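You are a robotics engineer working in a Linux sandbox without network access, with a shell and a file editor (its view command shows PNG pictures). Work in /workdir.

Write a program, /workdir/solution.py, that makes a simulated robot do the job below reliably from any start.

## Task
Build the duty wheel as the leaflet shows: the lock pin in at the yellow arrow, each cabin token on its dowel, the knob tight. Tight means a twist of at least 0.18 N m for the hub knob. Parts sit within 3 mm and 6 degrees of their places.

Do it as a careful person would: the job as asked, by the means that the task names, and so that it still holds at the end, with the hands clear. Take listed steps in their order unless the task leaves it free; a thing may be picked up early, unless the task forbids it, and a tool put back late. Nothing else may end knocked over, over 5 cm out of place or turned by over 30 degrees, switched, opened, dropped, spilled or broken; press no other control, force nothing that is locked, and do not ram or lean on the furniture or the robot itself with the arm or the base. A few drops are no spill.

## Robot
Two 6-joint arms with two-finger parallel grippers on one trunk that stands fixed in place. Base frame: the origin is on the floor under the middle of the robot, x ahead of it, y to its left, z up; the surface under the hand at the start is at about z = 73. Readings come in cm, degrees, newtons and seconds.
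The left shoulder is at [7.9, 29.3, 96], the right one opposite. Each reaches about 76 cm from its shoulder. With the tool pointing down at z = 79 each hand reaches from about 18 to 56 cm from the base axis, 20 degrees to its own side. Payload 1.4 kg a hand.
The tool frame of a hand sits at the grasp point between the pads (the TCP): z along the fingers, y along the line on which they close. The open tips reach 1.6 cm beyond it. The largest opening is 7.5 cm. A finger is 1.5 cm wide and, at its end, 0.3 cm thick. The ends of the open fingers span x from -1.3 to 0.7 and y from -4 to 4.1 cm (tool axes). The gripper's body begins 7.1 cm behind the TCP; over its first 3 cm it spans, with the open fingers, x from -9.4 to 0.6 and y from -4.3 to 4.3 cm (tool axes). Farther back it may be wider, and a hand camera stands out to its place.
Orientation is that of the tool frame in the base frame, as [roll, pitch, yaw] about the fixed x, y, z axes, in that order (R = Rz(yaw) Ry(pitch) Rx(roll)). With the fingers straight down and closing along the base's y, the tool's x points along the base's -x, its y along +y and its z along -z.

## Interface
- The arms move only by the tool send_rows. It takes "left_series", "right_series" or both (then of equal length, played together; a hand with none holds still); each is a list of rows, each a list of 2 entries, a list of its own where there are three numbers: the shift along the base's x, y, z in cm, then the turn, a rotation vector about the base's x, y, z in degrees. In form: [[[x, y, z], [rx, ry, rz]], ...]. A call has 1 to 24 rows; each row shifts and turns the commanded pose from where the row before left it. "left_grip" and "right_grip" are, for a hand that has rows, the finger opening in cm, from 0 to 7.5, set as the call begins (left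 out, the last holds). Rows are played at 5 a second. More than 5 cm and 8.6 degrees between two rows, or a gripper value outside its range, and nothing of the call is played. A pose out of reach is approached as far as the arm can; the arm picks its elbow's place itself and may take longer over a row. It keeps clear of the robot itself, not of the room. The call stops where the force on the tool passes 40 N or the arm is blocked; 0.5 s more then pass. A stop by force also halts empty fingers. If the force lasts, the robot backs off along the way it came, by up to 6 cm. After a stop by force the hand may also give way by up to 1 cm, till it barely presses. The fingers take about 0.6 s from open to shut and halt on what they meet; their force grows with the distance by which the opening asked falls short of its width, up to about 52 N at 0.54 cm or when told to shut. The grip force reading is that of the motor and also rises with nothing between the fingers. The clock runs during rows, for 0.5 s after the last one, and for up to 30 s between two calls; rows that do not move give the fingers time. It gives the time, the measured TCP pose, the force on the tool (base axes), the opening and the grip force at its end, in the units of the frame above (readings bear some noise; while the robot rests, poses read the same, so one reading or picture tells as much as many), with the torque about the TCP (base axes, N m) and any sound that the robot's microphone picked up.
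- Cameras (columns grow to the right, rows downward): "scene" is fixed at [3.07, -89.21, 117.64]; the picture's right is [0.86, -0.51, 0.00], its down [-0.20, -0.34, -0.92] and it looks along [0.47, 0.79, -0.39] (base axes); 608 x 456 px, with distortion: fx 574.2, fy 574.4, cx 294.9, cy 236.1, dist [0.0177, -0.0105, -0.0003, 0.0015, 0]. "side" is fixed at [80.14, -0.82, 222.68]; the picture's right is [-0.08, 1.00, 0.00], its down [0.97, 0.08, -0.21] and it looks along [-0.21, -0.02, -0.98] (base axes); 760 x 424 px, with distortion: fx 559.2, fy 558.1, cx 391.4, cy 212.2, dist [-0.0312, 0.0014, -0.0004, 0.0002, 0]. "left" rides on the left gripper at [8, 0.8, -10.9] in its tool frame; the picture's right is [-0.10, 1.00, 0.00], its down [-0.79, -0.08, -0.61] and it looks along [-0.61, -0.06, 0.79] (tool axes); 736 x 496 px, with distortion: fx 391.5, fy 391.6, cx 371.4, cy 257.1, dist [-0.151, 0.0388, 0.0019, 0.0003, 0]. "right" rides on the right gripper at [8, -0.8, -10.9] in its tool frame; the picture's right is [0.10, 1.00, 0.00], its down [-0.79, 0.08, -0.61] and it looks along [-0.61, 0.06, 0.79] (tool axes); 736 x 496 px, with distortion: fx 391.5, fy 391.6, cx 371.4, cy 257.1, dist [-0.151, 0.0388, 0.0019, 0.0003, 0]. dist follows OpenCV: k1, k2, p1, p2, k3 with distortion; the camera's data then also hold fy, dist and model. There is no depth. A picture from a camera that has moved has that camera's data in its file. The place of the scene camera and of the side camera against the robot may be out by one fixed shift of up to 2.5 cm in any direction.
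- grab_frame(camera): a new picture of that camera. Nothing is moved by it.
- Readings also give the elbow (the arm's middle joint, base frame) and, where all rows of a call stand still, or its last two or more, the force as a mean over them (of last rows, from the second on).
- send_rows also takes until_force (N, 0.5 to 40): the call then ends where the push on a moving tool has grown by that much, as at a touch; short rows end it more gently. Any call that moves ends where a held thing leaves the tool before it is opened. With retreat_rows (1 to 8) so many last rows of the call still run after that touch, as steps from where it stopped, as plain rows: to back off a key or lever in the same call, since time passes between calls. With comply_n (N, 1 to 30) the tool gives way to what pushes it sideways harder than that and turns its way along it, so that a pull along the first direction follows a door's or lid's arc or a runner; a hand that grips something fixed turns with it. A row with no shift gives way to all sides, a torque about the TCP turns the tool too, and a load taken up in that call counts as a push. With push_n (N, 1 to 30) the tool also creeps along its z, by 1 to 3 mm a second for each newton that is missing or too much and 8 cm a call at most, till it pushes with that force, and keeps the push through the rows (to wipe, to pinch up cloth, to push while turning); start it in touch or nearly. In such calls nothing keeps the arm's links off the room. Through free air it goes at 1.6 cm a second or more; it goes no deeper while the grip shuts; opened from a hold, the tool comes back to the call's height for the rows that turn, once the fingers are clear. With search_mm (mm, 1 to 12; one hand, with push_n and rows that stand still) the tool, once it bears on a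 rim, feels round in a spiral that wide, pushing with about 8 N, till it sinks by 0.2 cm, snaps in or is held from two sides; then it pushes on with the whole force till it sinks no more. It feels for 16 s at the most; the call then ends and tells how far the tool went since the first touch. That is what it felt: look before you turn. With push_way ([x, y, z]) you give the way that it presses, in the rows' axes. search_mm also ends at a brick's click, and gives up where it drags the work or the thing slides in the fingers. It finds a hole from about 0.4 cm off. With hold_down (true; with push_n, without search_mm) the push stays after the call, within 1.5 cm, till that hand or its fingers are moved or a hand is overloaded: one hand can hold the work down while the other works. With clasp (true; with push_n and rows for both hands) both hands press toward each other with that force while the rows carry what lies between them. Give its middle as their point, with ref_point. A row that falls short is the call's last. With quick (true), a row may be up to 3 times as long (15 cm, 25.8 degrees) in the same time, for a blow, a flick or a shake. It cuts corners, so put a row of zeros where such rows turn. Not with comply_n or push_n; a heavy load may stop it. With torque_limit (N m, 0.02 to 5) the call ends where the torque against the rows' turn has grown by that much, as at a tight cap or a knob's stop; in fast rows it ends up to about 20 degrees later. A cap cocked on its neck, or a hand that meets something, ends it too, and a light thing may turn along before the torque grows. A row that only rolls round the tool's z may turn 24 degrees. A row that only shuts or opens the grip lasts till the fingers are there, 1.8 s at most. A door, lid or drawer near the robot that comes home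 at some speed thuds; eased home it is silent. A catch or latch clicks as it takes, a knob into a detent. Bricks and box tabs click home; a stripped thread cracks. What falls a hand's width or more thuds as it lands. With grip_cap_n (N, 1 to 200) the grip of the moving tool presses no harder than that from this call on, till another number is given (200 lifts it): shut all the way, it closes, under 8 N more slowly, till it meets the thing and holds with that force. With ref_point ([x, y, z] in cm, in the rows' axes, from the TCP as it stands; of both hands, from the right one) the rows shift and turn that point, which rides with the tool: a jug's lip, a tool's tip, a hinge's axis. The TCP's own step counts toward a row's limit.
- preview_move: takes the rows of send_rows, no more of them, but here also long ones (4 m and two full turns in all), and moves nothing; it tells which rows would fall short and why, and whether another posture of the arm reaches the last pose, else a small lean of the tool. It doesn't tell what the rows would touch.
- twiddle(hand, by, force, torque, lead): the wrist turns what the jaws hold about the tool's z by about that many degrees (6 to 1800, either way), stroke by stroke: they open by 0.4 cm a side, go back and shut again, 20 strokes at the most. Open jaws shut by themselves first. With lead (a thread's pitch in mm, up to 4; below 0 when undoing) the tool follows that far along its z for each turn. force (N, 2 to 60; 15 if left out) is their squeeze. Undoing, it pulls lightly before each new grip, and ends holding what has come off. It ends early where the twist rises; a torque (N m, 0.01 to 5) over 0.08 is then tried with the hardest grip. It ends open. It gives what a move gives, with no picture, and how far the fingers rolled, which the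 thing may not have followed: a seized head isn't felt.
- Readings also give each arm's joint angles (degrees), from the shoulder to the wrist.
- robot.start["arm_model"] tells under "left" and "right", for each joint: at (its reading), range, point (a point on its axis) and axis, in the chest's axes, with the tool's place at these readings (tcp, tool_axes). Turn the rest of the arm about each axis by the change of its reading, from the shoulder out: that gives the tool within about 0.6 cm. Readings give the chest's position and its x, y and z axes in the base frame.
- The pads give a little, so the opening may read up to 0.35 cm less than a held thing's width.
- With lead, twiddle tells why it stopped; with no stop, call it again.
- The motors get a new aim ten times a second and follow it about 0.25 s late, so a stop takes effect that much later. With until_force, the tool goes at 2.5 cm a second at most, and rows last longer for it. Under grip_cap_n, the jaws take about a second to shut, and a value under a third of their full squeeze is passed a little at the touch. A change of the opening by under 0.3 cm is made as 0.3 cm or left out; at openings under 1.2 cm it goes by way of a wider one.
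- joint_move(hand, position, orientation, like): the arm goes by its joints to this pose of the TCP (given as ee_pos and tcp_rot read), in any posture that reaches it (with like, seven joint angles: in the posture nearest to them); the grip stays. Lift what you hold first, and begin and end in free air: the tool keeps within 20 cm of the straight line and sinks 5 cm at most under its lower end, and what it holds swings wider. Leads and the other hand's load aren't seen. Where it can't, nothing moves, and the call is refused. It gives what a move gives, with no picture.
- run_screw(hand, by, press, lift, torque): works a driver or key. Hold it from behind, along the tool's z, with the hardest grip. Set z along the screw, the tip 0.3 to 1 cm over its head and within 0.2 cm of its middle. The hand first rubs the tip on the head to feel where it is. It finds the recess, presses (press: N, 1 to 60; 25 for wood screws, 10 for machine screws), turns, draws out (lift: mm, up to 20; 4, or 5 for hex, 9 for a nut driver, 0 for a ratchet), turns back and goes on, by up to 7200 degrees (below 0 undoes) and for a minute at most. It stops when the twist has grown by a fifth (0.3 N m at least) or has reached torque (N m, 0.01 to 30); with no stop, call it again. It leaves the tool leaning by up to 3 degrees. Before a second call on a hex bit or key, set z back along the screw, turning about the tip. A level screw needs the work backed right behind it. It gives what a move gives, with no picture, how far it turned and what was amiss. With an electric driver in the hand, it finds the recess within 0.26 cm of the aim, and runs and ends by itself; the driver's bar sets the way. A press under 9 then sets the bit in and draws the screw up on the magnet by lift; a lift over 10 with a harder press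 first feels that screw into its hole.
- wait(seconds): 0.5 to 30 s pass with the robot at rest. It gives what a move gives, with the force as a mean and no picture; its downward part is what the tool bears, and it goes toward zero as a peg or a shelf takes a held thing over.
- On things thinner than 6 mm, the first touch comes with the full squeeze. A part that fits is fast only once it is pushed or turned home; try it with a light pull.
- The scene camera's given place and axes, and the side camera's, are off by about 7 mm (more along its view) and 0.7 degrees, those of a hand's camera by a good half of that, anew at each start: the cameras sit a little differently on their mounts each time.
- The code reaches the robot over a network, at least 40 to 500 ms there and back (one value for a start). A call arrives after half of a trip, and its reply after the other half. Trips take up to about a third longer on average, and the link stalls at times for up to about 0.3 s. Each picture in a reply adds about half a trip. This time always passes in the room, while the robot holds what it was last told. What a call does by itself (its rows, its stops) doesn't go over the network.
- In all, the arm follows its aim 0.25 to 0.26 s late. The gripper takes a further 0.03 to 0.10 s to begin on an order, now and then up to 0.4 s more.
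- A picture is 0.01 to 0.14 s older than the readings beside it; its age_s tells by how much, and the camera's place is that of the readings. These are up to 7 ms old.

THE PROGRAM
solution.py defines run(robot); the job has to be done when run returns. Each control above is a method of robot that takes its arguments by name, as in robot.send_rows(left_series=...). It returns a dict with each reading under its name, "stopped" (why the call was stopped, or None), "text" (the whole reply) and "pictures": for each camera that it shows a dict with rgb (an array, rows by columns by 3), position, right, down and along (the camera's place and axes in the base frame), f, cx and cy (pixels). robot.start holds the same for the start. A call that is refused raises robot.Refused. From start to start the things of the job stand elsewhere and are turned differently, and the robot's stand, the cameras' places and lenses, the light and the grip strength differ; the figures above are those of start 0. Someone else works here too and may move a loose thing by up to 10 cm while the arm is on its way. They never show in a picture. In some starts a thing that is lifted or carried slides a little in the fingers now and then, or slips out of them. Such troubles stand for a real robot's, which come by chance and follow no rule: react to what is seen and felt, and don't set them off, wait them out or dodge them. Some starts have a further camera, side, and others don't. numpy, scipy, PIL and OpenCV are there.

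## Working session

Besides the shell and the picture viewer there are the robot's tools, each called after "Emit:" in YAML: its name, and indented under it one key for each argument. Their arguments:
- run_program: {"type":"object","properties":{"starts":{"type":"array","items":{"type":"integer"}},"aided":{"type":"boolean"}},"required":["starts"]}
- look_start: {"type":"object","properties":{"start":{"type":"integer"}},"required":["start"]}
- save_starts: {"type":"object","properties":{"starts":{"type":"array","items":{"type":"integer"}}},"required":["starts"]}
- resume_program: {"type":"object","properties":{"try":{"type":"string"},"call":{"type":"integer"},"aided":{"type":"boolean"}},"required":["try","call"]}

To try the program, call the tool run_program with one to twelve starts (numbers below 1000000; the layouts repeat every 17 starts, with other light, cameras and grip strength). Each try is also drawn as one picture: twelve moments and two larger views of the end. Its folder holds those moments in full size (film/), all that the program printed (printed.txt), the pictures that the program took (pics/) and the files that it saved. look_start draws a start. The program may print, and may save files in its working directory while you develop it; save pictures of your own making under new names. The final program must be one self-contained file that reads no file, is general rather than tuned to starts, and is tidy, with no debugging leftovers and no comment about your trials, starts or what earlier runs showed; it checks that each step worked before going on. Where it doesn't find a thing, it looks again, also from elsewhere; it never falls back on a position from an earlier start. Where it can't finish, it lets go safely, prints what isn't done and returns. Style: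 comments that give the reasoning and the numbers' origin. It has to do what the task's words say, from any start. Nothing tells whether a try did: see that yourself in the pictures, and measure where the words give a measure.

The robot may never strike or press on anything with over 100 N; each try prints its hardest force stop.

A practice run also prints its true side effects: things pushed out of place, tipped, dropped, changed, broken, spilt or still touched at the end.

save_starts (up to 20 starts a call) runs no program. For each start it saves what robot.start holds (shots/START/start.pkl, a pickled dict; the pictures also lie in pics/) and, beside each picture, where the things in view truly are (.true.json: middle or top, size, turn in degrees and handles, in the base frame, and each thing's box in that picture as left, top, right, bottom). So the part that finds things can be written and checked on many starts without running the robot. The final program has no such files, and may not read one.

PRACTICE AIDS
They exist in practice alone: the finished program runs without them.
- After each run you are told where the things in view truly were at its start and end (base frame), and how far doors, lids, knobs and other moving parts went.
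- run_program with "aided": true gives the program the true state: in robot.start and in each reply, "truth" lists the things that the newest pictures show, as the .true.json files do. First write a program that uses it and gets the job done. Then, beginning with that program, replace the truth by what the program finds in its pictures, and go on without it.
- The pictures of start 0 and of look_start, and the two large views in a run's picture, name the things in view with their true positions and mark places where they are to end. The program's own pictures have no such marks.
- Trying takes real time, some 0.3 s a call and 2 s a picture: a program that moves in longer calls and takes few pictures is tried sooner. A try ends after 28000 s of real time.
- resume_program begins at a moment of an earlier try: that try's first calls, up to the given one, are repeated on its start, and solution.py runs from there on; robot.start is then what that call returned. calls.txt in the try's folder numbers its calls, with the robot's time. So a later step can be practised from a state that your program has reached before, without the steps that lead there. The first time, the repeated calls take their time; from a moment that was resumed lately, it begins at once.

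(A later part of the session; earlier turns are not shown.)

```bash
cd /workdir; ls; ls runs | tail -20; wc -l src/*; cat w/build.sh; cat w/e4.py
```

```text
__pycache__
pics
runs
shots
solution.py
src
start0
w
041_start116
042_start110
043_start110
044_start110
045_start102
046_start102
047_start102
048_start117
048_start118
048_start120
048_start121
048_start123
048_start124
049_start121
050_start117
050_start119
050_start121
050_start122
050_start123
050_start125
   155 src/10_base.py
   268 src/20_view.py
   206 src/30_things.py
   313 src/40_hand.py
    62 src/50_calibrate.py
   117 src/60_plan.py
   309 src/70_job.py
   616 src/80_work.py
  2046 total
#!/bin/bash
# usage: build.sh [dev file]  -> solution.py (with harness) ; always writes w/sol.py
cd /workdir
cat src/[0-9]*.py w/harness.py > w/sol.py
if [ -n "$1" ]; then cat w/sol.py "$@" > solution.py; fi
python -m py_compile w/sol.py solution.py


@guarded
def run(robot):
    job=Job(robot); job.build(); job.finish()
    trace('FINISHED' if job.audited else 'GIVE UP')
```

```bash
cd /workdir; cat src/10_base.py src/20_view.py
```

```text
"""Build the duty wheel: spacer, disc, lock pin, six tokens, collar, knob."""
import collections
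import copy
import functools
import itertools
from dataclasses import dataclass, replace

import cv2
import numpy as np
from scipy.optimize import least_squares
from scipy.spatial.transform import Rotation

TABLE = 73.0
UP = np.array([0.0, 0.0, 1.0])


class Trouble(Exception):
    """A step went wrong in a way that a new look and a new attempt may mend."""


# ---------------------------------------------------------------- rotations

def turn(vector):
    """Matrix of a rotation vector in degrees."""
    return cv2.Rodrigues(np.radians(np.asarray(vector, float)))[0]


def turn_of(matrix):
    """Rotation vector of a matrix, in degrees."""
    return Rotation.from_matrix(matrix).as_rotvec(degrees=True)


def rot_x(a):
    return turn([a, 0, 0])


def rot_y(a):
    return turn([0, a, 0])


def rot_z(a):
    return turn([0, 0, a])


def wrap(angle):
    return (angle + 180) % 360 - 180


def norm(vector):
    return float(np.linalg.norm(vector))


def heading(vector):
    return float(np.degrees(np.arctan2(vector[1], vector[0])))


def angle_between(a, b):
    return float(np.degrees(np.arctan2(norm(np.cross(a, b)), np.dot(a, b))))


def turn_onto(a, b):
    """Smallest rotation that takes the unit vector a to the unit vector b."""
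    axis = np.cross(a, b)
    return turn(axis / (norm(axis) + 1e-12) * angle_between(a, b))


class Pose:
    """Where a thing stands; after a fit also how many and which share of its edges were found."""

    def __init__(self, place, axes=np.eye(3)):
        self.place, self.axes = np.array(place, float), axes
        self.share, self.count, self.score = 0.0, 0, 0.0

    def at(self, points):
        return np.asarray(points, float) @ self.axes.T + self.place

    def local(self, points):
        return (np.asarray(points, float) - self.place) @ self.axes

    def __mul__(self, other):
        return Pose(self.at(other.place), self.axes @ other.axes)

    def inverse(self):
        return Pose(-self.place @ self.axes, self.axes.T)

    @property
    def yaw(self):
        return heading(self.axes[:, 0])

    @property
    def lean(self):
        return angle_between(self.axes[:, 2], UP)


# --------------------------------------------------------------- kinematics
# Lengths and ranges are those of robot.start["arm_model"].  The six angles are
# counted alike for both arms: base, shoulder, elbow, wrist pitch, wrist swing, roll.

SHOULDER = {"left": np.array([6.0, 30.0, 96.0]), "right": np.array([6.0, -30.0, 96.0])}
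UPPER_ARM, FOREARM, WRIST, TOOL = 26.4, np.array([24.5, 0, 6.0]), 7.4, np.array([4.4, 0, 16.63])
STRAIGHT = 13.8  # the elbow's angle when upper arm and forearm are in line
DOWN = np.diag([-1.0, 1.0, -1.0])
# A few degrees inside the stops, and the elbow 13 degrees short of straight, so that
# there is room for the command to lead the joint by its friction.
Q_LOW = np.array([-100.0, -80.0, 27.0, -83.0, -80.0, -113.0])
Q_HIGH = np.array([100.0, 110.0, 168.0, 83.0, 80.0, 113.0])


def tool_axes(yaw, pitch):
    """Fingers down, their tips tilted by pitch toward the heading yaw."""
    return rot_z(yaw) @ rot_y(-pitch) @ DOWN


def forward(shoulder, q):
    slope = q[1] + q[2] - 90
    hand = rot_y(slope + q[3] - 90)
    wrist = rot_y(q[1])[:, 2] * UPPER_ARM + rot_y(slope) @ FOREARM - hand[:, 2] * WRIST + [2, 0, 0]
    base = rot_z(q[0])
    axes = base @ hand @ rot_x(q[4]) @ rot_z(q[5]) @ DOWN
    return Pose(shoulder + base @ wrist + axes @ TOOL, axes)


def inverse(shoulder, place, axes):
    """Joint angles for a tool pose, or None where the arm is too short."""
    wrist = place - axes @ TOOL - shoulder
    base = heading(wrist)
    m = rot_z(-base) @ axes @ DOWN
    hand = np.degrees(np.arctan2(m[0, 2], m[2, 2]))
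    swing = np.degrees(np.arcsin(np.clip(-m[1, 2], -1, 1)))
    roll = np.degrees(np.arctan2(m[1, 0], m[1, 1]))
    x, _, z = rot_z(-base) @ wrist + rot_y(hand)[:, 2] * WRIST - [2, 0, 0]
    fore = norm(FOREARM)
    c = (x * x + z * z - UPPER_ARM ** 2 - fore ** 2) / (2 * UPPER_ARM * fore)
    if abs(c) > 1:
        return None
    bend = np.arccos(c)
    lift = np.degrees(np.arctan2(x, z) - np.arctan2(fore * np.sin(bend), UPPER_ARM + fore * c))
    elbow = np.degrees(bend + np.arctan2(FOREARM[2], FOREARM[0]))
    return np.array([base, lift, elbow, hand - lift - elbow + 180, swing, roll])


def change(a, b):
    """Shift (cm) and turn (degrees) from one pose to another, as six numbers."""
    return np.r_[b.place - a.place, turn_of(b.axes @ a.axes.T)]


def sag(q):
    """Degrees by which their weight bends upper arm and hand down, unseen by the motors (from camera views)."""
    return np.array([0, 0.5, 0, 1.6, 0, 0]) * np.sin(np.radians([0, q[1], 0, 180 - q[1:4].sum(), 0, 0]))


def true_shoulder(side, offsets):
    """However far its joints are out, an arm reads its tool's place right in one posture: the one it was zeroed in."""
    zeroed = np.array([-5.0 if side == "left" else 5.0, 29, 85, 66, 0, 0])
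    return forward(SHOULDER[side], zeroed).place - forward(0, zeroed + offsets + sag(zeroed)).place


# ----------------------------------------------------------------- pictures

# The table in cells of half a centimetre; rows run along y, columns along x.
CELL = 0.5
GRID = np.stack(np.meshgrid(np.arange(10, 100, CELL), np.arange(-75, 75, CELL), [0.0]), -1)[:, :, 0]


class View:
    """A picture with the pose of its camera; the colours are balanced on the table's."""

    def __init__(self, picture, camera):
        self.place, self.axes = camera.place, camera.axes
        self.focal = np.array([picture["f"], picture.get("fy", picture["f"])])
        self.middle = np.array([picture["cx"], picture["cy"]])
        self.dist = np.array(picture.get("dist", [0] * 5), float)
        # The slight blur takes out most of the grain and leaves edges where they are.
        self.rgb = cv2.GaussianBlur(np.float32(picture["rgb"]), (0, 0), 0.7)
        self.hidden = np.zeros(self.rgb.shape[:2], np.float32)
        self.masks = {}

    def within(self, frame):
        """The same view, with the camera's pose given in another frame."""
        other = copy.copy(self)
        other.place, other.axes = frame.local(self.place), frame.axes.T @ self.axes
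        return other

    def screened(self, mask):
        """The same view, with more of it hidden."""
        other = copy.copy(self)
        other.hidden = np.maximum(self.hidden, mask)
        return other

    def project(self, points):
        c = (np.asarray(points, float) - self.place) @ self.axes
        depth = np.maximum(c[..., 2], 1e-3)
        x, y = np.clip(c[..., 0] / depth, -3, 3), np.clip(c[..., 1] / depth, -3, 3)
        r = np.minimum(x * x + y * y, 3)
        k1, k2, p1, p2 = self.dist[:4]
        g = 1 + k1 * r + k2 * r * r
        return np.stack([x * g + 2 * p1 * x * y + p2 * (r + 2 * x * x),
                         y * g + 2 * p2 * x * y + p1 * (r + 2 * y * y)], -1) * self.focal + self.middle

    def on_level(self, pixel, z):
        """Where a pixel's ray meets the level z; None if it does not."""
        lens = np.array([[self.focal[0], 0, self.middle[0]], [0, self.focal[1], self.middle[1]], [0, 0, 1]])
        flat = cv2.undistortPointsIter(np.array([[pixel]], float), lens, self.dist, None, None, (3, 30, 1e-8))
        ray = self.axes @ np.r_[flat.ravel(), 1]
        return self.place + ray * (z - self.place[2]) / ray[2] if ray[2] < -0.05 else None

    def sees(self, points):
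        pixels = self.project(points)
        height, width = self.hidden.shape
        inside = ((pixels > 4) & (pixels < [width - 5, height - 5])).all(-1)
        ahead = (np.asarray(points) - self.place) @ self.axes[:, 2] > 3
        return inside & ahead & (sample(self.hidden, pixels) < 0.5)

    def mask(self, colour):
        if colour not in self.masks:
            self.masks[colour] = np.float32(COLOURS[colour](*self.channels()))
        return self.masks[colour]

    def contrast(self, colour):
        if (colour,) not in self.masks:
            self.masks[(colour,)] = sum(share * channel for share, channel in zip(CONTRAST[colour], self.channels()))
        return self.masks[(colour,)]

    def channels(self):
        """Red over green, blue over green and brightness, as logarithms."""
        if "channels" not in self.masks:
            r, g, b = cv2.split(np.log(self.rgb + 10))
            self.masks["channels"] = (r - g, b - g, (r + g + b) / 3)
        return self.masks["channels"]

    def lightness(self, channel=0):
        """Logarithm of one channel: its steps are the same in light and in shade."""
        if channel not in self.masks:
            self.masks[channel] = np.log(self.rgb[..., channel] + 20)
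        return self.masks[channel]

    def plan(self, image, z):
        """The image as seen from straight above on the level z, and which cells are in view."""
        cells = GRID + z * UP
        return sample(image, self.project(cells)), self.sees(cells)


# The table is scaled to this colour.  The classes are drawn round the clusters that the
# materials then form in View.channels, with room for shade and glare.
TABLE_RGB = np.array([125.0, 100.0, 65.0])
COLOURS = {
    "red": lambda r, b, y: (r > 0.45) & (r + b > 0.27) & (b < 0.05),
    "orange": lambda r, b, y: (b < -0.75) & (r > np.minimum(0.45 - 0.14 * b, 0.66)) & (r < 1) & (y > 3.5),
    "yellow": lambda r, b, y: (b < -0.8) & (r < 0.38) & (r > 0),
    "green": lambda r, b, y: (r < -0.08) & (b < -0.42),
    "blue": lambda r, b, y: (b > 0.15) & (r < 0.1),
    "purple": lambda r, b, y: (b > 0.12) & (r > 0.22),
    "brass": lambda r, b, y: (b < -0.72) & (r > 0.25) & (r < 0.7),
    "black": lambda r, b, y: (r > -0.04) & (r < 0.42) & (b < 0.1) & ((b > -0.4) | (y < 3.6))
                             & (y < 4.12 + 1.5 * np.maximum(b + 0.28, 0)),
    "board": lambda r, b, y: (r < -0.05) & (b > -0.4) & (b < 0) & (y < 4.8),
    "cream": lambda r, b, y: (r > -0.1) & (r < 0.26) & (b > -0.34) & (b < -0.14) & (y > 4.5),
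    "paper": lambda r, b, y: (np.abs(r) < 0.2) & (b > -0.22) & (y > 4.75),
    "table": lambda r, b, y: (r > 0.08) & (r < 0.36) & (b < -0.32) & (b > -0.6) & (y > 4.1),
}
# Mixtures of the same channels that are higher on a part than on table, board or disc, shaded or not.
CONTRAST = {"red": (1, 0.3, 0), "orange": (0.5, -0.7, 0), "yellow": (0, -1, 0), "green": (-0.8, -0.5, 0),
            "blue": (-0.4, 0.9, 0), "purple": (0.4, 0.9, 0), "brass": (0, -0.8, -0.5), "black": (0.5, 0.3, -1)}
# Parts put on earlier that such a mixture does not tell from the part in hand.
LOOKALIKES = {"red": ["pin"], "orange": ["yellow"], "collar": ["yellow", "orange"], "knob": ["red", "purple", "pin"]}


def sample(image, pixels):
    flat = np.float32(pixels).reshape(-1, 2)
    padded = np.resize(flat, (len(flat) // 1024 + 1, 1024, 2))  # remap wants a map of modest sides
    values = cv2.remap(image, padded, None, cv2.INTER_LINEAR, borderMode=cv2.BORDER_REPLICATE)
    return values.reshape((-1,) + image.shape[2:])[:len(flat)].reshape(pixels.shape[:-1] + image.shape[2:])


def find_edges(view, marks, pixels, normals, reach):
    """How far along each normal the key image falls by more than floor, to a fraction of a pixel."""
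    t = np.arange(-reach - 1, reach + 1.01, 0.5)
    profile = sample(marks.key, pixels[:, None] + normals[:, None] * t[:, None])
    fall, t, floor = profile[:, :-4] - profile[:, 4:], t[2:-2], marks.floor
    # A near edge that is clear enough beats a stronger one farther off.
    best = (np.minimum(fall, 4 * floor + 0.2 * fall) * np.exp(-0.5 * (t / reach) ** 2)).argmax(1)
    offset, found = t[best], fall[np.arange(len(best)), best] > floor
    s = np.arange(-2.5, 2.51, 0.5)
    between = s[1:] - 0.25
    for _ in range(2):  # the middle of the colour change, which no threshold biases
        colours = sample(view.rgb, pixels[:, None] + normals[:, None] * (offset[:, None] + s)[..., None])
        change = (np.diff(colours, axis=1) * (colours[:, 8] - colours[:, 2])[:, None]).sum(-1)
        weight = np.maximum(change, 0) ** 2 * np.exp(-0.5 * (between / 1.8) ** 2) + 1e-9
        offset = offset + weight @ between / weight.sum(1)
    return offset, found & (np.abs(offset) < reach + 1)


@dataclass
class Marks:
    """Points on a thing's edges, in its own frame, and the image in which those edges show.

    Seen from the camera, the key image is higher by floor or more on the left of the tangents.
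    """

    points: np.ndarray
    tangents: np.ndarray
    key: np.ndarray
    floor: float
    weight: float = 1.0

    def moved(self, pose):
        return replace(self, points=pose.at(self.points), tangents=self.tangents @ pose.axes.T)

    def without(self, view, pose, hidden):
        shown = sample(hidden, view.project(pose.at(self.points))) < 0.5
        return replace(self, points=self.points[shown], tangents=self.tangents[shown])


def match_edges(view, pose, marks, reach, covered):
    """For each visible mark: its point, the edge found for it, the normal there and a weight."""
    rows = []
    for m in marks:
        world = pose.at(m.points)
        shown = view.sees(world)
        if covered is not None:
            shown &= sample(covered, view.project(world)) < 0.5
        if not shown.any():
            continue
        pixels = view.project(world[shown])
        along = view.project(world[shown] + 0.01 * m.tangents[shown] @ pose.axes.T) - pixels
        normals = along[:, ::-1] * [-1, 1] / (np.linalg.norm(along, axis=1, keepdims=True) + 1e-12)
        offset, found = find_edges(view, m, pixels, normals, reach)
        rows.append(np.c_[m.points[shown], pixels + normals * offset[:, None], normals, found * m.weight])
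    return np.vstack(rows) if rows else np.zeros((0, 8))


def fit(view, guess, marks_for, leeway, reaches, covered=None):
    """Move a model until its marks lie on the picture's edges.

    leeway is how far the guess may be out: three shifts in cm, three turns in degrees.
    Edges are sought within each of the reaches (pixels) in turn.
    """
    pose, swell = Pose(guess.place, guess.axes), 0.0
    # Blur and shade move all edges outward or inward by some 0.3 pixels.  That is fitted as
    # a seventh number, or it would be taken for a change of distance.
    prior = 1 / np.r_[leeway, 0.3] ** 2
    for reach in reaches:
        rows = match_edges(view, pose, marks_for(pose), reach, covered)
        if len(rows) < 6:
            return Pose(guess.place, guess.axes)
        points, targets, normals, weights = rows[:, :3], rows[:, 3:5], rows[:, 5:7], rows[:, 7]
        for _ in range(4):
            world = pose.at(points)
            pixels = view.project(world)
            miss = ((targets - pixels) * normals).sum(1) - swell
            slope = np.stack([((view.project(world + e) - pixels) * normals).sum(1) * 1000
                              for e in np.eye(3) / 1000], 1)
            slope = np.c_[slope, np.radians(np.cross(world - pose.place, slope)), np.ones(len(rows))]
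            # Edges more than half the reach off are most likely another thing's.
            w = weights / (1 + (2 * miss / reach) ** 2) ** 2 / (reach / 4) ** 2
            step = np.linalg.solve(slope.T @ (slope * w[:, None]) + np.diag(prior),
                                   slope.T @ (w * miss) + prior * np.r_[change(pose, guess), -swell])
            pose.place, pose.axes, swell = pose.place + step[:3], turn(step[3:6]) @ pose.axes, swell + step[6]
    good = (weights > 0) & (np.abs(miss) < 1.5)
    pose.count, pose.share = int(good.sum()), float(good.mean())
    pose.rows, pose.miss, pose.swell = rows, miss, swell  # DEV
    return pose


def fit_near(view, guess, marks_for, leeway, covered=None):
    """Fit from a guess that is good to some millimetres.

    A wide search can catch a stronger edge nearby, such as the leaflet's behind the board's.
    So where it fits badly, narrow ones are made from the guess and from all round it.
    """
    best = fit(view, guess, marks_for, leeway, (14, 9, 6, 4, 2.5, 2), covered)
    for shift in [0, *circle(0.8 * leeway[0], 0, 6)[0]]:
        if best.share > 0.85:
            break
        other = fit(view, Pose(guess.place + shift, guess.axes), marks_for, leeway, (6, 4, 2.5, 2), covered)
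        best = other if other.count > 1.05 * best.count else best
    return best


def line(a, b, count):
    a, b = np.array(a, float), np.array(b, float)
    return a + np.outer((np.arange(count) + 0.5) / count, b - a), np.tile((b - a) / norm(b - a), (count, 1))


def circle(radius, z, count, middle=(0, 0)):
    a = np.arange(count) * 2 * np.pi / count
    return (np.c_[middle[0] + radius * np.cos(a), middle[1] + radius * np.sin(a), np.full(count, z)],
            np.c_[-np.sin(a), np.cos(a), np.zeros(count)])


def joined(pieces):
    return np.vstack([p[0] for p in pieces]), np.vstack([p[1] for p in pieces])


def lathe(profile, middle=(0, 0), count=72):
    """Points on a round thing with this profile of (radius, height)."""
    return np.vstack([circle(radius, z, count, middle)[0] for radius, z in profile])


def outline(view, pose, profile, middle=(0, 0), spacing=4.0):
    """Points and tangents, some pixels apart, on the outline of a convex round thing."""
    points = lathe(profile, middle)
    c = (pose.at(points) - view.place) @ view.axes
    flat = c[:, :2] / np.maximum(c[:, 2:], 0.5) * view.focal
    hull = cv2.convexHull(np.float32(flat), clockwise=True, returnPoints=False).ravel()
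    hull = np.r_[hull, hull[0]]
    run = np.r_[0, np.cumsum(np.linalg.norm(np.diff(flat[hull], axis=0), axis=1))]
    at = np.linspace(0, run[-1], int(np.clip(run[-1] / spacing, 16, 160)), endpoint=False)
    piece = np.searchsorted(run, at, side="right") - 1
    start, way = points[hull[piece]], points[hull[piece + 1]] - points[hull[piece]]
    part = (at - run[piece]) / (run[piece + 1] - run[piece])
    return start + way * part[:, None], way / np.linalg.norm(way, axis=1, keepdims=True)


def paint(view, canvas, points):
    """Fill the convex shape of these points into a mask."""
    if ((points - view.place) @ view.axes[:, 2]).max() > 1:
        cv2.fillConvexPoly(canvas, cv2.convexHull(np.int32(view.project(points).round())), 1)
    return canvas


def grown(mask, pixels):
    return cv2.dilate(mask, cv2.getStructuringElement(cv2.MORPH_ELLIPSE, (2 * pixels + 1,) * 2))
```

```bash
cd /workdir; cat src/30_things.py src/40_hand.py
```

```text
# ------------------------------------------------------------------- things
# All sizes (cm) are measured from hand-camera pictures.  Round parts are given as
# profiles of (radius, height above their foot).

TOKENS = ["blue", "yellow", "red", "green", "purple", "orange"]  # leaflet: clockwise from the arrow
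PROFILE = {name: [(2.08, 0), (2.08, 1.47), (2.05, 1.5)] for name in TOKENS}
PROFILE.update(spacer=[(2.5, 0), (2.5, 0.9)], collar=[(1.38, 0), (1.38, 0.8)],
               knob=[(1.7, 0), (1.7, 1.7), (1.2, 2.2)], pin=[(0.9, 2.6), (0.9, 5.2), (0.6, 5.5)],
               disc=[(10, 0), (10, 0.8)])
HEIGHT = {**{name: profile[-1][1] for name, profile in PROFILE.items()}, "disc": 2.4}
COLOUR = {**{name: name for name in TOKENS},
          "spacer": "black", "knob": "black", "collar": "brass", "pin": "red", "disc": "cream"}
HUB = [(1.6, 0.8), (1.6, 2.4)]
DOWEL = [(0.4, 0.8), (0.4, 1.58), (0.3, 1.68)]
WHEEL = [(10.5, 0), (10.5, 1.7), (9.2, 3.2)]  # disc and tokens over the board's top, with a margin
SHANK = [(0.45, 0), (0.45, 2.6)]
BORE = 0.54
BOARD_TOP = TABLE + 1.4  # the board is 1.2 thick and stands on pads
# The board's frame has its origin on its top face and y toward the arrow; in the
# disc's frame y points to the red hole, so the two agree once the disc is locked.
STUD = [(0.5, 0), (0.5, 5.05)]
LOCK = np.array([0, 8.6, 0.0])


def dowel_of(token):
    return rot_z(-30 - 60 * TOKENS.index(token)) @ [0, 6.6, 0]


def board_marks(view, pose, rim_only=False):
    """The board's outline, its five ticks, its arrow and its six holes."""
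    eye, key = pose.local(view.place), view.lightness(0)
    marks = []
    for quarter in map(rot_z, range(0, 360, 90)):
        # On a side that faces the camera the outline is the foot, which shadows blur.
        near = (eye @ quarter)[1] > 15
        marks.append(Marks(*line(quarter @ [-14.5, 15, -1.2 * near], quarter @ [14.5, 15, -1.2 * near], 40),
                           key, 0.1, 0.3 if near else 1.0))
    if rim_only:
        return marks
    printed = []
    for sixth in map(rot_z, range(60, 360, 60)):
        printed += [line(sixth @ [0.1, 10.4, 0], sixth @ [0.1, 14.45, 0], 11),
                    line(sixth @ [-0.1, 14.45, 0], sixth @ [-0.1, 10.4, 0], 11),
                    line(sixth @ [0.03, 14.6, 0], sixth @ [-0.03, 14.6, 0], 3),
                    line(sixth @ [-0.03, 10.26, 0], sixth @ [0.03, 10.26, 0], 3)]
    arrow = np.array([[0, 10.42, 0], [1.8, 14.38, 0], [-1.8, 14.38, 0]])
    for a, b in zip(arrow, np.roll(arrow, -1, 0)):
        printed.append(line(0.9 * a + 0.1 * b, 0.1 * a + 0.9 * b, 12))
    holes = [circle(0.6, 0, 10, (rot_z(a) @ LOCK)[:2]) for a in range(0, 360, 60)]
    return marks + [Marks(*joined(printed), key, 0.1), Marks(*joined(holes), -key, 0.1, 0.3)]


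def rim_marks(view):
    """The edge of the disc's cream face."""
    return [Marks(*circle(10, 0.8, 150), view.lightness(2), 0.12)]


def mounted_rim_marks(view, pose):
    """The disc's outline on the board.  Its side may be lit like its face, but is never green."""
    points, tangents = circle(10, 0.8, 150)
    near = points[:, :2] @ pose.local(view.place)[:2] > 100
    return [Marks(points[~near], tangents[~near], view.lightness(2), 0.12),
            Marks(points[near] * [1, 1, 0], tangents[near], view.channels()[0], 0.08)]


def face_marks(view, pose):
    """The red ring and the dowels, which are warmer in colour than the face."""
    warmth = view.lightness(0) - view.lightness(2)
    dowels = joined([outline(view, pose, DOWEL, dowel_of(name)[:2]) for name in TOKENS])
    return [Marks(*circle(1.04, 0.8, 24, LOCK[:2]), warmth, 0.2), Marks(*dowels, warmth, 0.08)]


def hub_marks(view, pose):
    return [Marks(*outline(view, pose, HUB), view.lightness(0) - view.lightness(2), 0.08)]


def disc_marks(view, pose):
    bore = Marks(*circle(BORE, 2.4, 16), -view.lightness(0), 0.2)
    return rim_marks(view) + face_marks(view, pose) + hub_marks(view, pose) + [bore]


def part_marks(view, pose, name):
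    """The outline of a small part, found where its colour ends."""
    points, tangents = outline(view, pose, PROFILE[name], spacing=2.5)
    shown = points[:, 2] < 5.45  # seen aslant, the pin's flat top mirrors what lies behind it
    return [Marks(points[shown], tangents[shown], view.contrast(COLOUR[name]), 0.13)]


def find_board(view):
    """Rough pose of the board, up to quarter turns, as the best fitting dark green square."""
    green, seen = view.plan(view.mask("board"), BOARD_TOP)
    evidence = np.float32((2 * green - 1) * seen)
    steps = np.arange(-24, 24.1, CELL)
    cells = np.stack(np.meshgrid(steps, steps, [0.0]), -1)[:, :, 0]
    best = (0, None)
    for yaw in range(0, 90, 3):
        extent = np.abs(cells @ rot_z(yaw)).max(-1)
        # The middle counts for nothing, because the disc may lie there.
        template = (extent < 15) * (np.linalg.norm(cells, axis=-1) > 10.5) - 1.0 * (extent > 15) * (extent < 17)
        _, score, _, (column, row) = cv2.minMaxLoc(cv2.filter2D(evidence, -1, np.float32(template),
                                                                borderType=cv2.BORDER_CONSTANT))
        if score > best[0]:
            best = (score, Pose(GRID[row, column] + BOARD_TOP * UP, rot_z(yaw)))
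    return best[1] if best[0] * CELL ** 2 > 150 else None  # a whole board scores about 700 cm^2


def fit_board(view, guess, covered=None):
    """Exact pose of the board from a guess that is good to some 2 cm and 5 degrees."""
    leeway = [2, 2, 1.5, 3, 3, 4]
    rough = fit(view, guess, lambda pose: board_marks(view, pose, True), leeway, (30, 18, 10), covered)
    # That wide search can catch the leaflet's edge behind the board's, so the guess gets a try of its own.
    return max((fit(view, start, lambda pose: board_marks(view, pose), leeway, (10, 7, 4, 2.5, 2), covered)
                for start in (guess, rough)), key=lambda pose: pose.count)


def search_board(view, laden=False):
    """Exact pose of the board with no guess.  Only the arrow tells a half turn, so it has to be in view."""
    for tilt in (0, 4, -4):  # until it is calibrated, a camera may look higher or lower by that much
        frame = Pose(view.place, turn(tilt * view.axes[:, 0])) * Pose(-view.place)
        tilted = view.within(frame)
        rough = find_board(tilted)
        if rough is not None:
            covered = silhouette(tilted, rough, WHEEL) if laden else None
            fits = [fit_board(tilted, Pose(rough.place, rot_z(a) @ rough.axes), covered) for a in range(0, 360, 90)]
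            best = max(fits, key=lambda pose: pose.count + 200 * arrow_share(tilted, pose))
            if best.share > 0.8 and best.count > 100 and arrow_share(tilted, best) > 0.3:
                return frame * best
    return None


def arrow_share(view, pose):
    inside = pose.at([[x, y, 0] for x in (-0.4, 0, 0.4) for y in (12.2, 13, 13.8)])
    return float((sample(view.mask("yellow"), view.project(inside)) * view.sees(inside)).mean())


def silhouette(view, pose, profile, middle=(0, 0)):
    return paint(view, np.zeros_like(view.hidden), pose.at(lathe(profile, middle, 24)))


def likeness(view, pose, name):
    """From 0 to 1: how well the part's colour fills its outline and stops there."""
    inside = silhouette(view, pose, PROFILE[name])
    band = grown(inside, 5) - grown(inside, 2)
    free, colour = 1 - view.hidden, view.mask(COLOUR[name])
    whole = view.sees(pose.at(lathe(PROFILE[name], count=24))).mean()
    if whole < 0.5 or not (band * free).any():
        return 0.0
    filled = (colour * inside * free).sum() / max((inside * free).sum(), 1)
    spilt = (colour * band * free).sum() / (band * free).sum()
    return float(min(filled / 0.6, 1) * (1 - 0.6 * spilt) * pose.share * min(whole / 0.8, 1))  # lettering takes up to 40 %


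def fit_part(view, guess, name, leeway=1.0, reaches=(8, 5, 3, 2), covered=None, askew=False):
    """A part that stands upright on a level which the arm knows to 2 mm, or else lies askew on a dowel or an edge."""
    leeway = [leeway, leeway, 0.3, 8, 8, 1] if askew else [leeway, leeway, 0.2, 0.3, 0.3, 1]
    pose = fit(view, guess, lambda pose: part_marks(view, pose, name), leeway, reaches, covered)
    pose.score = likeness(view, pose, name)
    return pose


def guess_parts(view, name, level):
    """Rough poses for all patches whose colour and size would suit this part on that level."""
    mask = np.uint8(view.mask(COLOUR[name]) * (1 - view.hidden))
    mask = cv2.morphologyEx(cv2.morphologyEx(mask, cv2.MORPH_OPEN, np.ones((2, 2))), cv2.MORPH_CLOSE, np.ones((5, 5)))
    _, _, stats, middles = cv2.connectedComponentsWithStats(mask)
    height = (PROFILE[name][0][1] + PROFILE[name][-1][1]) / 2
    for area, middle in zip(stats[1:, cv2.CC_STAT_AREA], middles[1:]):
        place = view.on_level(middle, level + height) if area > 40 else None
        if place is not None and on_table(place):
            guess = Pose(place - height * UP)
            if 0.3 < area / max(silhouette(view, guess, PROFILE[name]).sum(), 1) < 2.2:
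                yield guess


def on_table(place):
    """Within the stretch that the arms can work on."""
    return 14 < place[0] < 88 and abs(place[1]) < 66


def fit_disc(view, guess, leeway=(2, 2, 0.3, 0.5, 0.5, 5), covered=None):
    rough = fit(view, guess, lambda _: rim_marks(view), leeway, (25, 12, 6), covered)
    return fit(view, rough, lambda pose: disc_marks(view, pose), leeway, (8, 5, 3, 2), covered)


def spot_disc(view, level=TABLE):
    """The disc as a cream circle, turned to where its rim shows the red ring."""
    cream, seen = view.plan(view.mask("cream"), level + 0.8)
    steps = np.arange(-13, 13.1, CELL)
    radius = np.hypot(*np.meshgrid(steps, steps))
    template = np.float32(1.0 * (radius < 10) - 1.0 * (radius > 10) * (radius < 13))
    match = cv2.filter2D(np.float32((2 * cream - 1) * seen), -1, template, borderType=cv2.BORDER_CONSTANT)
    _, score, _, (column, row) = cv2.minMaxLoc(match)
    if score * CELL ** 2 < 230:  # a whole disc scores about 500 cm^2
        return None
    rough = fit(view, Pose(GRID[row, column] + level * UP), lambda _: rim_marks(view),
                [2, 2, 0.3, 0.5, 0.5, 1], (20, 10, 5, 3))
    ring = circle(0.82, 0.8, 16, LOCK[:2])[0]
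    yaws = np.arange(0, 360, 1.5)
    redness = [sample(view.mask("red"), view.project(rough.at(ring @ rot_z(a).T))).mean() for a in yaws]
    if max(redness) < 0.3:
        return None
    pose = fit_disc(view, Pose(rough.place, rough.axes @ rot_z(yaws[np.argmax(redness)])))
    pose.score = pose.share
    return pose


# --------------------------------------------------------------------- hand

# A finger's outline as the hand camera sees it, in tool axes with y from the pad's face.
FINGER = np.array([[0.49, 1.81, -3.59], [0.48, 0.76, -1.04], [0.46, 0.28, 1.7],
                   [0.46, 0.02, 1.76], [-0.9, -0.03, 1.45], [-4.06, 0.13, -2.15]])
TIP = np.array([0.0, 0.0, 1.6])
OPEN = 7.5
# How far (degrees) the command has to lead each joint to move it up or down its range.
# These are first values; each hand goes on to learn its own.
FRICTION = {1: np.array([0.35, 1.3, 0.95, 1.3, 1.0, 0.85]), -1: np.array([0.35, 2.0, 1.05, 1.3, 1.0, 0.85])}
UNCALIBRATED = np.zeros(12)
RUN_UP = np.array([0.6, 0.9, 0.9, 0.9, 0.9, 0.9])  # degrees that take up a joint's backlash, with a margin


def lens_mount(side):
    """The pose of a hand camera in its tool frame, as drawn."""
    s = 1 if side == "left" else -1
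    u, _, vt = np.linalg.svd([[-0.0977 * s, -0.787, -0.6091], [0.9952, -0.0772 * s, -0.06 * s], [0, -0.6121, 0.7908]])
    return Pose([8, 0.8 * s, -10.9], u @ vt)


def finger_marks(view, opening):
    pieces = []
    for s in (1, -1):
        corners = (FINGER + [0, opening / 2, 0]) * [1, s, 1]
        for k, count in ((0, 8), (1, 8), (3, 5), (4, 8)):
            a, b = corners[k:k + 2][::s]
            pieces.append(line(0.88 * a + 0.12 * b, 0.12 * a + 0.88 * b, count))
    return [Marks(*joined(pieces), -view.lightness(0), 0.12)]


class Hand:
    """One arm: its true pose from readings and calibration, and moves that allow for its friction."""

    def __init__(self, robot, side):
        self.robot, self.side = robot, side
        self.mount = lens_mount(side)
        self.adopt(UNCALIBRATED)
        self.gain = np.ones(3, np.float32)  # balances the camera's colours
        self.lead = {way: values.copy() for way, values in FRICTION.items()}
        self.ways, self.goal = np.ones(6), None
        self.note(robot.start)
        self.aimed, self.command, self.astray = self.q, self.as_read(self.q), False

    def adopt(self, errors):
        """Take on a calibration: six joint offsets, the camera's turn about the fingers and a small rest shift."""
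        self.offsets = errors[:6]  # true joint angles less the read ones and the sag
        self.shoulder = true_shoulder(self.side, self.offsets) + errors[9:]
        self.lens = Pose([0, 0, 0], turn(errors[6:9])) * self.mount  # the camera in the tool frame
        # The shoulder's drawn place less its calibrated one; until that is known, the worst case.
        self.zeroing = SHOULDER[self.side] - self.shoulder if errors.any() else np.array([3.0, 0, 0])

    def note(self, reply):
        """Take in a reply's readings.  The pose is given in finer steps than the angles, so both are used."""
        a, s = reply[self.side + "_joint angles"], 1 if self.side == "right" else -1
        q = np.array([s * a[0], a[1], a[3], a[4], s * (90 - a[5]), -s * a[6]], float)
        given = Pose(reply[self.side + "_ee_pos"],
                     Rotation.from_euler("xyz", reply[self.side + "_tcp_rot"], degrees=True).as_matrix())
        tool = forward(SHOULDER[self.side], q)
        jacobian = np.transpose([change(tool, forward(SHOULDER[self.side], q + step)) * 100 for step in np.eye(6) / 100])
        weight = np.array([4.0, 4, 4, 1, 1, 1])
        slope, miss = np.vstack([jacobian * weight[:, None], np.eye(6)]), np.r_[change(tool, given) * weight, np.zeros(6)]
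        self.read = q + np.linalg.lstsq(slope, miss, rcond=None)[0]
        self.opening = reply[self.side + "_grip_width"]
        self.reply = reply

    def true(self, read):
        return read + self.offsets + sag(read)

    def as_read(self, q):
        """The tool's pose as the robot reads it and takes it as a command, at these true angles."""
        return forward(SHOULDER[self.side], q - self.offsets - sag(q - self.offsets))

    @property
    def q(self):
        return self.true(self.read)

    @property
    def pose(self):
        return forward(self.shoulder, self.q)

    def elbow_error(self, q):
        """Degrees by which the elbow is bent more than q says, to make up for the zeroing (from camera views)."""
        return 3.8 * (self.zeroing @ rot_z(q[0])[:, 0]) / np.sin(np.radians(np.clip(q[2] - STRAIGHT, 12, 90)))

    def bearing(self, place):
        return heading(np.asarray(place) - self.shoulder)

    def distance(self, place):
        return norm((np.asarray(place) - self.shoulder)[:2])

    def joints_for(self, point, place, axes):
        """True joint angles that bring a point of the tool to a place; None if out of range."""
        q = inverse(self.shoulder, place - axes @ point, axes)
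        return q if q is not None and (q > Q_LOW).all() and (q < Q_HIGH).all() else None

    # ---- seeing

    def picture(self):
        return self.robot.grab_frame(camera=self.side)["pictures"][self.side]

    def look(self):
        return self.view_of(self.picture(), self.read)

    def view_of(self, picture, read):
        tool = forward(self.shoulder, self.true(read))
        view = View(picture, tool * self.lens)
        hidden = np.zeros_like(view.hidden)
        corners = np.vstack([FINGER[::-1], [[0.4, 2.6, -4.8], [0.4, 2.7, -6.5], [0.4, -0.1, -6.5], [-8, 0, -6.5]]])
        for s in (1, -1):
            finger = tool.at((corners + [0, self.opening / 2, 0]) * [1, s, 1])
            for convex in ([1, 2, 3, 4], [0, 1, 4, 5, 8], [0, 5, 6, 7, 8, 9]):
                paint(view, hidden, finger[convex])
        hidden[int(view.project(tool.at([0.4, 0, -5.6]))[1]):] = 1  # the gripper's body
        view.hidden = grown(hidden, 4)
        view.rgb *= self.gain
        view.hand, view.tool = self, tool
        view.gain, view.picture = self.gain, picture  # DEV
        return view

    def find_lens(self, pictures):
        """The camera sits some millimetres off its drawn place; the open fingers show by how much."""
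        drawn, shifts = lens_mount(self.side), []
        for picture in pictures:
            view = View(picture, drawn)
            pose = fit(view, Pose([0, 0, 0]), lambda _: finger_marks(view, OPEN),
                       [0.5] * 3 + [1e-3] * 3, (25, 14, 8, 4, 3))
            shifts.append((pose.share, pose.place))
        shifts.sort(key=lambda entry: -entry[0])
        shift = np.median([shift for _, shift in shifts[:max(3, len(shifts) // 2)]], axis=0)
        self.lens = self.mount = Pose(drawn.place - shift, drawn.axes)

    # ---- moving

    def paced(self, commands):
        """The commands, with more in between where the elbow needs time.

        Its error changes by no more than 6 degrees a second.  Taken faster, the hand strays by
        centimetres, unseen by the motors.
        """
        for q in commands:
            yield from np.linspace(self.aimed, q, int(abs(self.elbow_error(q) - self.elbow_error(self.aimed)) / 0.8) + 2)[1:]
            self.aimed = q

    def send(self, commands, opening=None, **options):
        """Play true joint angles as rows, one a row, with more in between where a row would be too long."""
        rows = []
        for q in self.paced(commands):
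            goal = self.as_read(q)
            way = change(self.command, goal)
            for left in range(int(max(norm(way[:3]) / 4.9, norm(way[3:]) / 8.4)) + 1, 0, -1):
                # Rows are rounded here, so that the command kept here stays that of the robot.
                way = change(self.command, goal) / left
                shift, spin = way[:3].round(2), way[3:].round(1)
                rows.append([shift.tolist(), spin.tolist()])
                self.command = Pose(self.command.place + shift, turn(spin) @ self.command.axes)
        if opening is not None:
            options[self.side + "_grip"] = float(np.clip(opening, 0, OPEN))
        for first in range(0, len(rows), 24):
            self.note(self.robot.send_rows(**{self.side + "_series": rows[first:first + 24]}, **options))
            if self.reply["stopped"] or "out of reach" in self.reply["text"]:
                self.aimed, self.command, self.astray = self.q, self.as_read(self.q), True
                raise Trouble(f"the {self.side} arm was stopped: {self.reply['stopped'] or 'out of reach'}")

    @property
    def rest(self):
        """The command in the middle of each joint's dead band, where nothing drives it."""
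        return self.q + (FRICTION[1] - FRICTION[-1]) / 2

    def leads(self, ways):
        return np.where(ways > 0, self.lead[1], -self.lead[-1])

    def follow(self, path, opening=None, **options):
        """Follow true joint angles, each joint led by as much as its friction holds it back."""
        path = np.array(path)
        ways = np.zeros_like(path)
        for joint in range(6):
            # A joint is only driven while it has 0.15 degrees or more to go in one direction.
            steps = np.diff(np.r_[self.q[joint], path[:, joint]])
            row = 0
            for way, run in itertools.groupby(np.sign(steps)):
                count = len(list(run))
                ways[row:row + count, joint] = way * (abs(steps[row:row + count].sum()) > 0.15)
                row += count
        slack = self.rest - self.q
        leads = np.where(ways != 0, self.leads(ways), slack)
        self.send([self.rest + 0.8 * (leads[0] - slack), *(path + leads), path[-1] + leads[-1]], opening, **options)

    def glide(self, q, opening=None):
        """Go straight through joint space, slowing at both ends."""
        self.follow(joint_path(self.q, q), opening)

    def reach(self, point, place, axes):
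        """Joints for a pose near one that was planned; where the arm falls short, the hand is pitched to make up for it."""
        forward_pitch = rot_z(self.bearing(place)) @ [0, -1, 0]
        for more in np.arange(0, 12, 0.25):
            pitched = turn(more * forward_pitch) @ axes
            q = inverse(self.shoulder, place - pitched @ point, pitched)
            if q is not None and q[2] > Q_LOW[2] - 5:
                return q
        raise Trouble("a place is out of reach")

    def slide(self, point, place, axes=None, step=1.5, spin_step=7.5, **options):
        """Take a point of the tool along a straight line, by step (cm) and spin_step (degrees) a row at most."""
        start = self.pose
        spin = np.zeros(3) if axes is None else turn_of(axes @ start.axes.T)
        way = place - start.at(point)
        self.follow([self.reach(point, start.at(point) + way * part, turn(spin * part) @ start.axes)
                     for part in eased(max(norm(way) / step, norm(spin) / spin_step))], **options)

    def twist(self, point, place, axes, by, shift=0.0, step=7.5):
        """From this pose, turn about the vertical through a point of the tool, shifting evenly on the way."""
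        self.follow([self.reach(point, place + shift * part, rot_z(by * part) @ axes)
                     for part in eased(abs(by) / step)])

    def lower(self, point, place, axes, rise, sink=0.0):
        """Bring a point of the tool down to a place from so high above it, and on by sink.

        Friction leaves a joint anywhere in a band of 1 to 3 degrees, but the same run-up
        leaves the fingertips at the same spot to half a millimetre.  So every joint gets one.
        """
        end = self.reach(point, place, axes)
        # A nearly straight elbow only lands true if it is still opening, so that arm comes in aslant.
        slant = UP - rot_z(end[0]) @ [0.35, 0, 0] * (end[2] < 46)

        def joints(height):
            return self.reach(point, place + height * (slant if height > 0 else UP), axes)

        # Joints that the way down hardly turns keep their direction from the last time.
        # They are set back, and catch up in its first 1.2 cm.
        last = end - joints(1.5)
        ways = self.ways = np.where(np.abs(last) > 0.15, np.sign(last), self.ways)
        setback = -ways * np.maximum(RUN_UP - ways * last, 0)
        top = joints(rise) + setback
        there, ahead = self.leads(top - self.q), self.leads(ways)
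        rows = [q + there for q in joint_path(self.q, top)]
        rows += [top + there + share * (ahead - there) for share in (0, 0.4, 0.7, 0.9)]
        rows += [joints(rise - way) + setback * max(1 - way / 1.2, 0) + ahead
                 for way in (rise + sink) * eased((rise + sink) / 0.7)]
        self.send(rows + rows[-1:])
        self.goal = end, point, place

    def learn(self):
        """Add what each joint fell short in the last lower(), if that ended in free air, to its lead."""
        end, point, place = self.goal
        # Half of a small miss is chance; a large one comes from the new posture or load.
        share = np.interp(norm(place - self.pose.at(point)), [0.1, 0.3], [0.55, 0.9])
        for way in (1, -1):
            lead = self.lead[way] + (self.ways == way) * way * share * (end - self.q)
            self.lead[way] = np.clip(lead, FRICTION[way] - 1.3, FRICTION[way] + 1.3)

    def rehearse(self, point, place, axes):
        """Come down as if to this place, but stop 0.7 cm over it and learn from that."""
        self.lower(point, place + 0.7 * UP, axes, 1.8)
        self.learn()

    def settle(self, point, place, axes, rise):
        """Come down round something with open fingers, until the readings are within 3.5 mm of the place."""
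        self.rehearse(point, place + (rise - 2.5) * UP, axes)
        for _ in range(4):
            self.lower(point, place, axes, rise)
            trace("   settle", place - self.pose.at(point), self.goal[0], self.goal[0] - self.q, self.ways, self.leads(self.ways), self.reply[self.side + "_ft_force"])
            if norm(place - self.pose.at(point)) < 0.35:
                return
            self.learn()
        raise Trouble(f"the {self.side} hand does not get to its place")

    def grip(self, opening, rows=4, **options):
        """Open or shut the fingers with the arm at rest."""
        self.send([self.rest] * rows, opening, **options)

    def shut(self, width, force):
        """Close the fingers with so many newtons; True if they then bear on something of this width."""
        self.grip(0, 4, grip_cap_n=force)
        for _ in range(3):  # now and then they start late
            if self.opening > width + 0.05:
                self.grip(None, 2)
        trace("grip", self.opening, self.reply[self.side + "_grasp_force"])
        return -0.45 < self.opening - width < 0.2  # the pads give up to 0.35 cm

    def regain(self):
        """After a stop the robot's command is only roughly known; a move to a given pose sets it anew."""
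        goal = self.as_read(self.rest)
        place, angles = goal.place.round(2), Rotation.from_matrix(goal.axes).as_euler("xyz", degrees=True).round(1)
        self.note(self.robot.joint_move(hand=self.side, position=place.tolist(), orientation=angles.tolist(),
                                        like=list(self.reply[self.side + "_joint angles"])))
        self.command = Pose(place, Rotation.from_euler("xyz", angles, degrees=True).as_matrix())
        self.lead = {way: values.copy() for way, values in FRICTION.items()}
        self.astray = False


def eased(rows):
    """Shares of a way, row by row: as fast as if it took so many rows, but gentle at both ends."""
    count = int(np.ceil(rows)) + 2
    speed = np.minimum(np.minimum(np.arange(count) + 1, np.arange(count)[::-1] + 0.5) / 2, 1)
    return np.cumsum(speed) / speed.sum()


def joint_path(a, b):
    stops = [forward(0, a + (b - a) * part) for part in np.linspace(0, 1, 6)]
    rows = 5 * max(max(norm(way[:3]) / 4, norm(way[3:]) / 7.5) for way in map(change, stops, stops[1:]))
    return [a + (b - a) * part for part in eased(rows)]


def table_gain(view):
    """Factors that bring the table, the commonest tan colour in front of the robot, to TABLE_RGB."""
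    colours, seen = view.plan(view.rgb, TABLE)
    colours = colours[seen & (np.abs(GRID[..., 1]) < 50) & (GRID[..., 0] > 20) & (GRID[..., 0] < 75)]
    r, g, b = colours.T
    tan = colours[(r > 1.05 * g) & (r < 1.5 * g) & (r > 1.3 * b)]
    return np.float32(TABLE_RGB / np.median(tan, axis=0)) if len(tan) else np.ones(3, np.float32)
```

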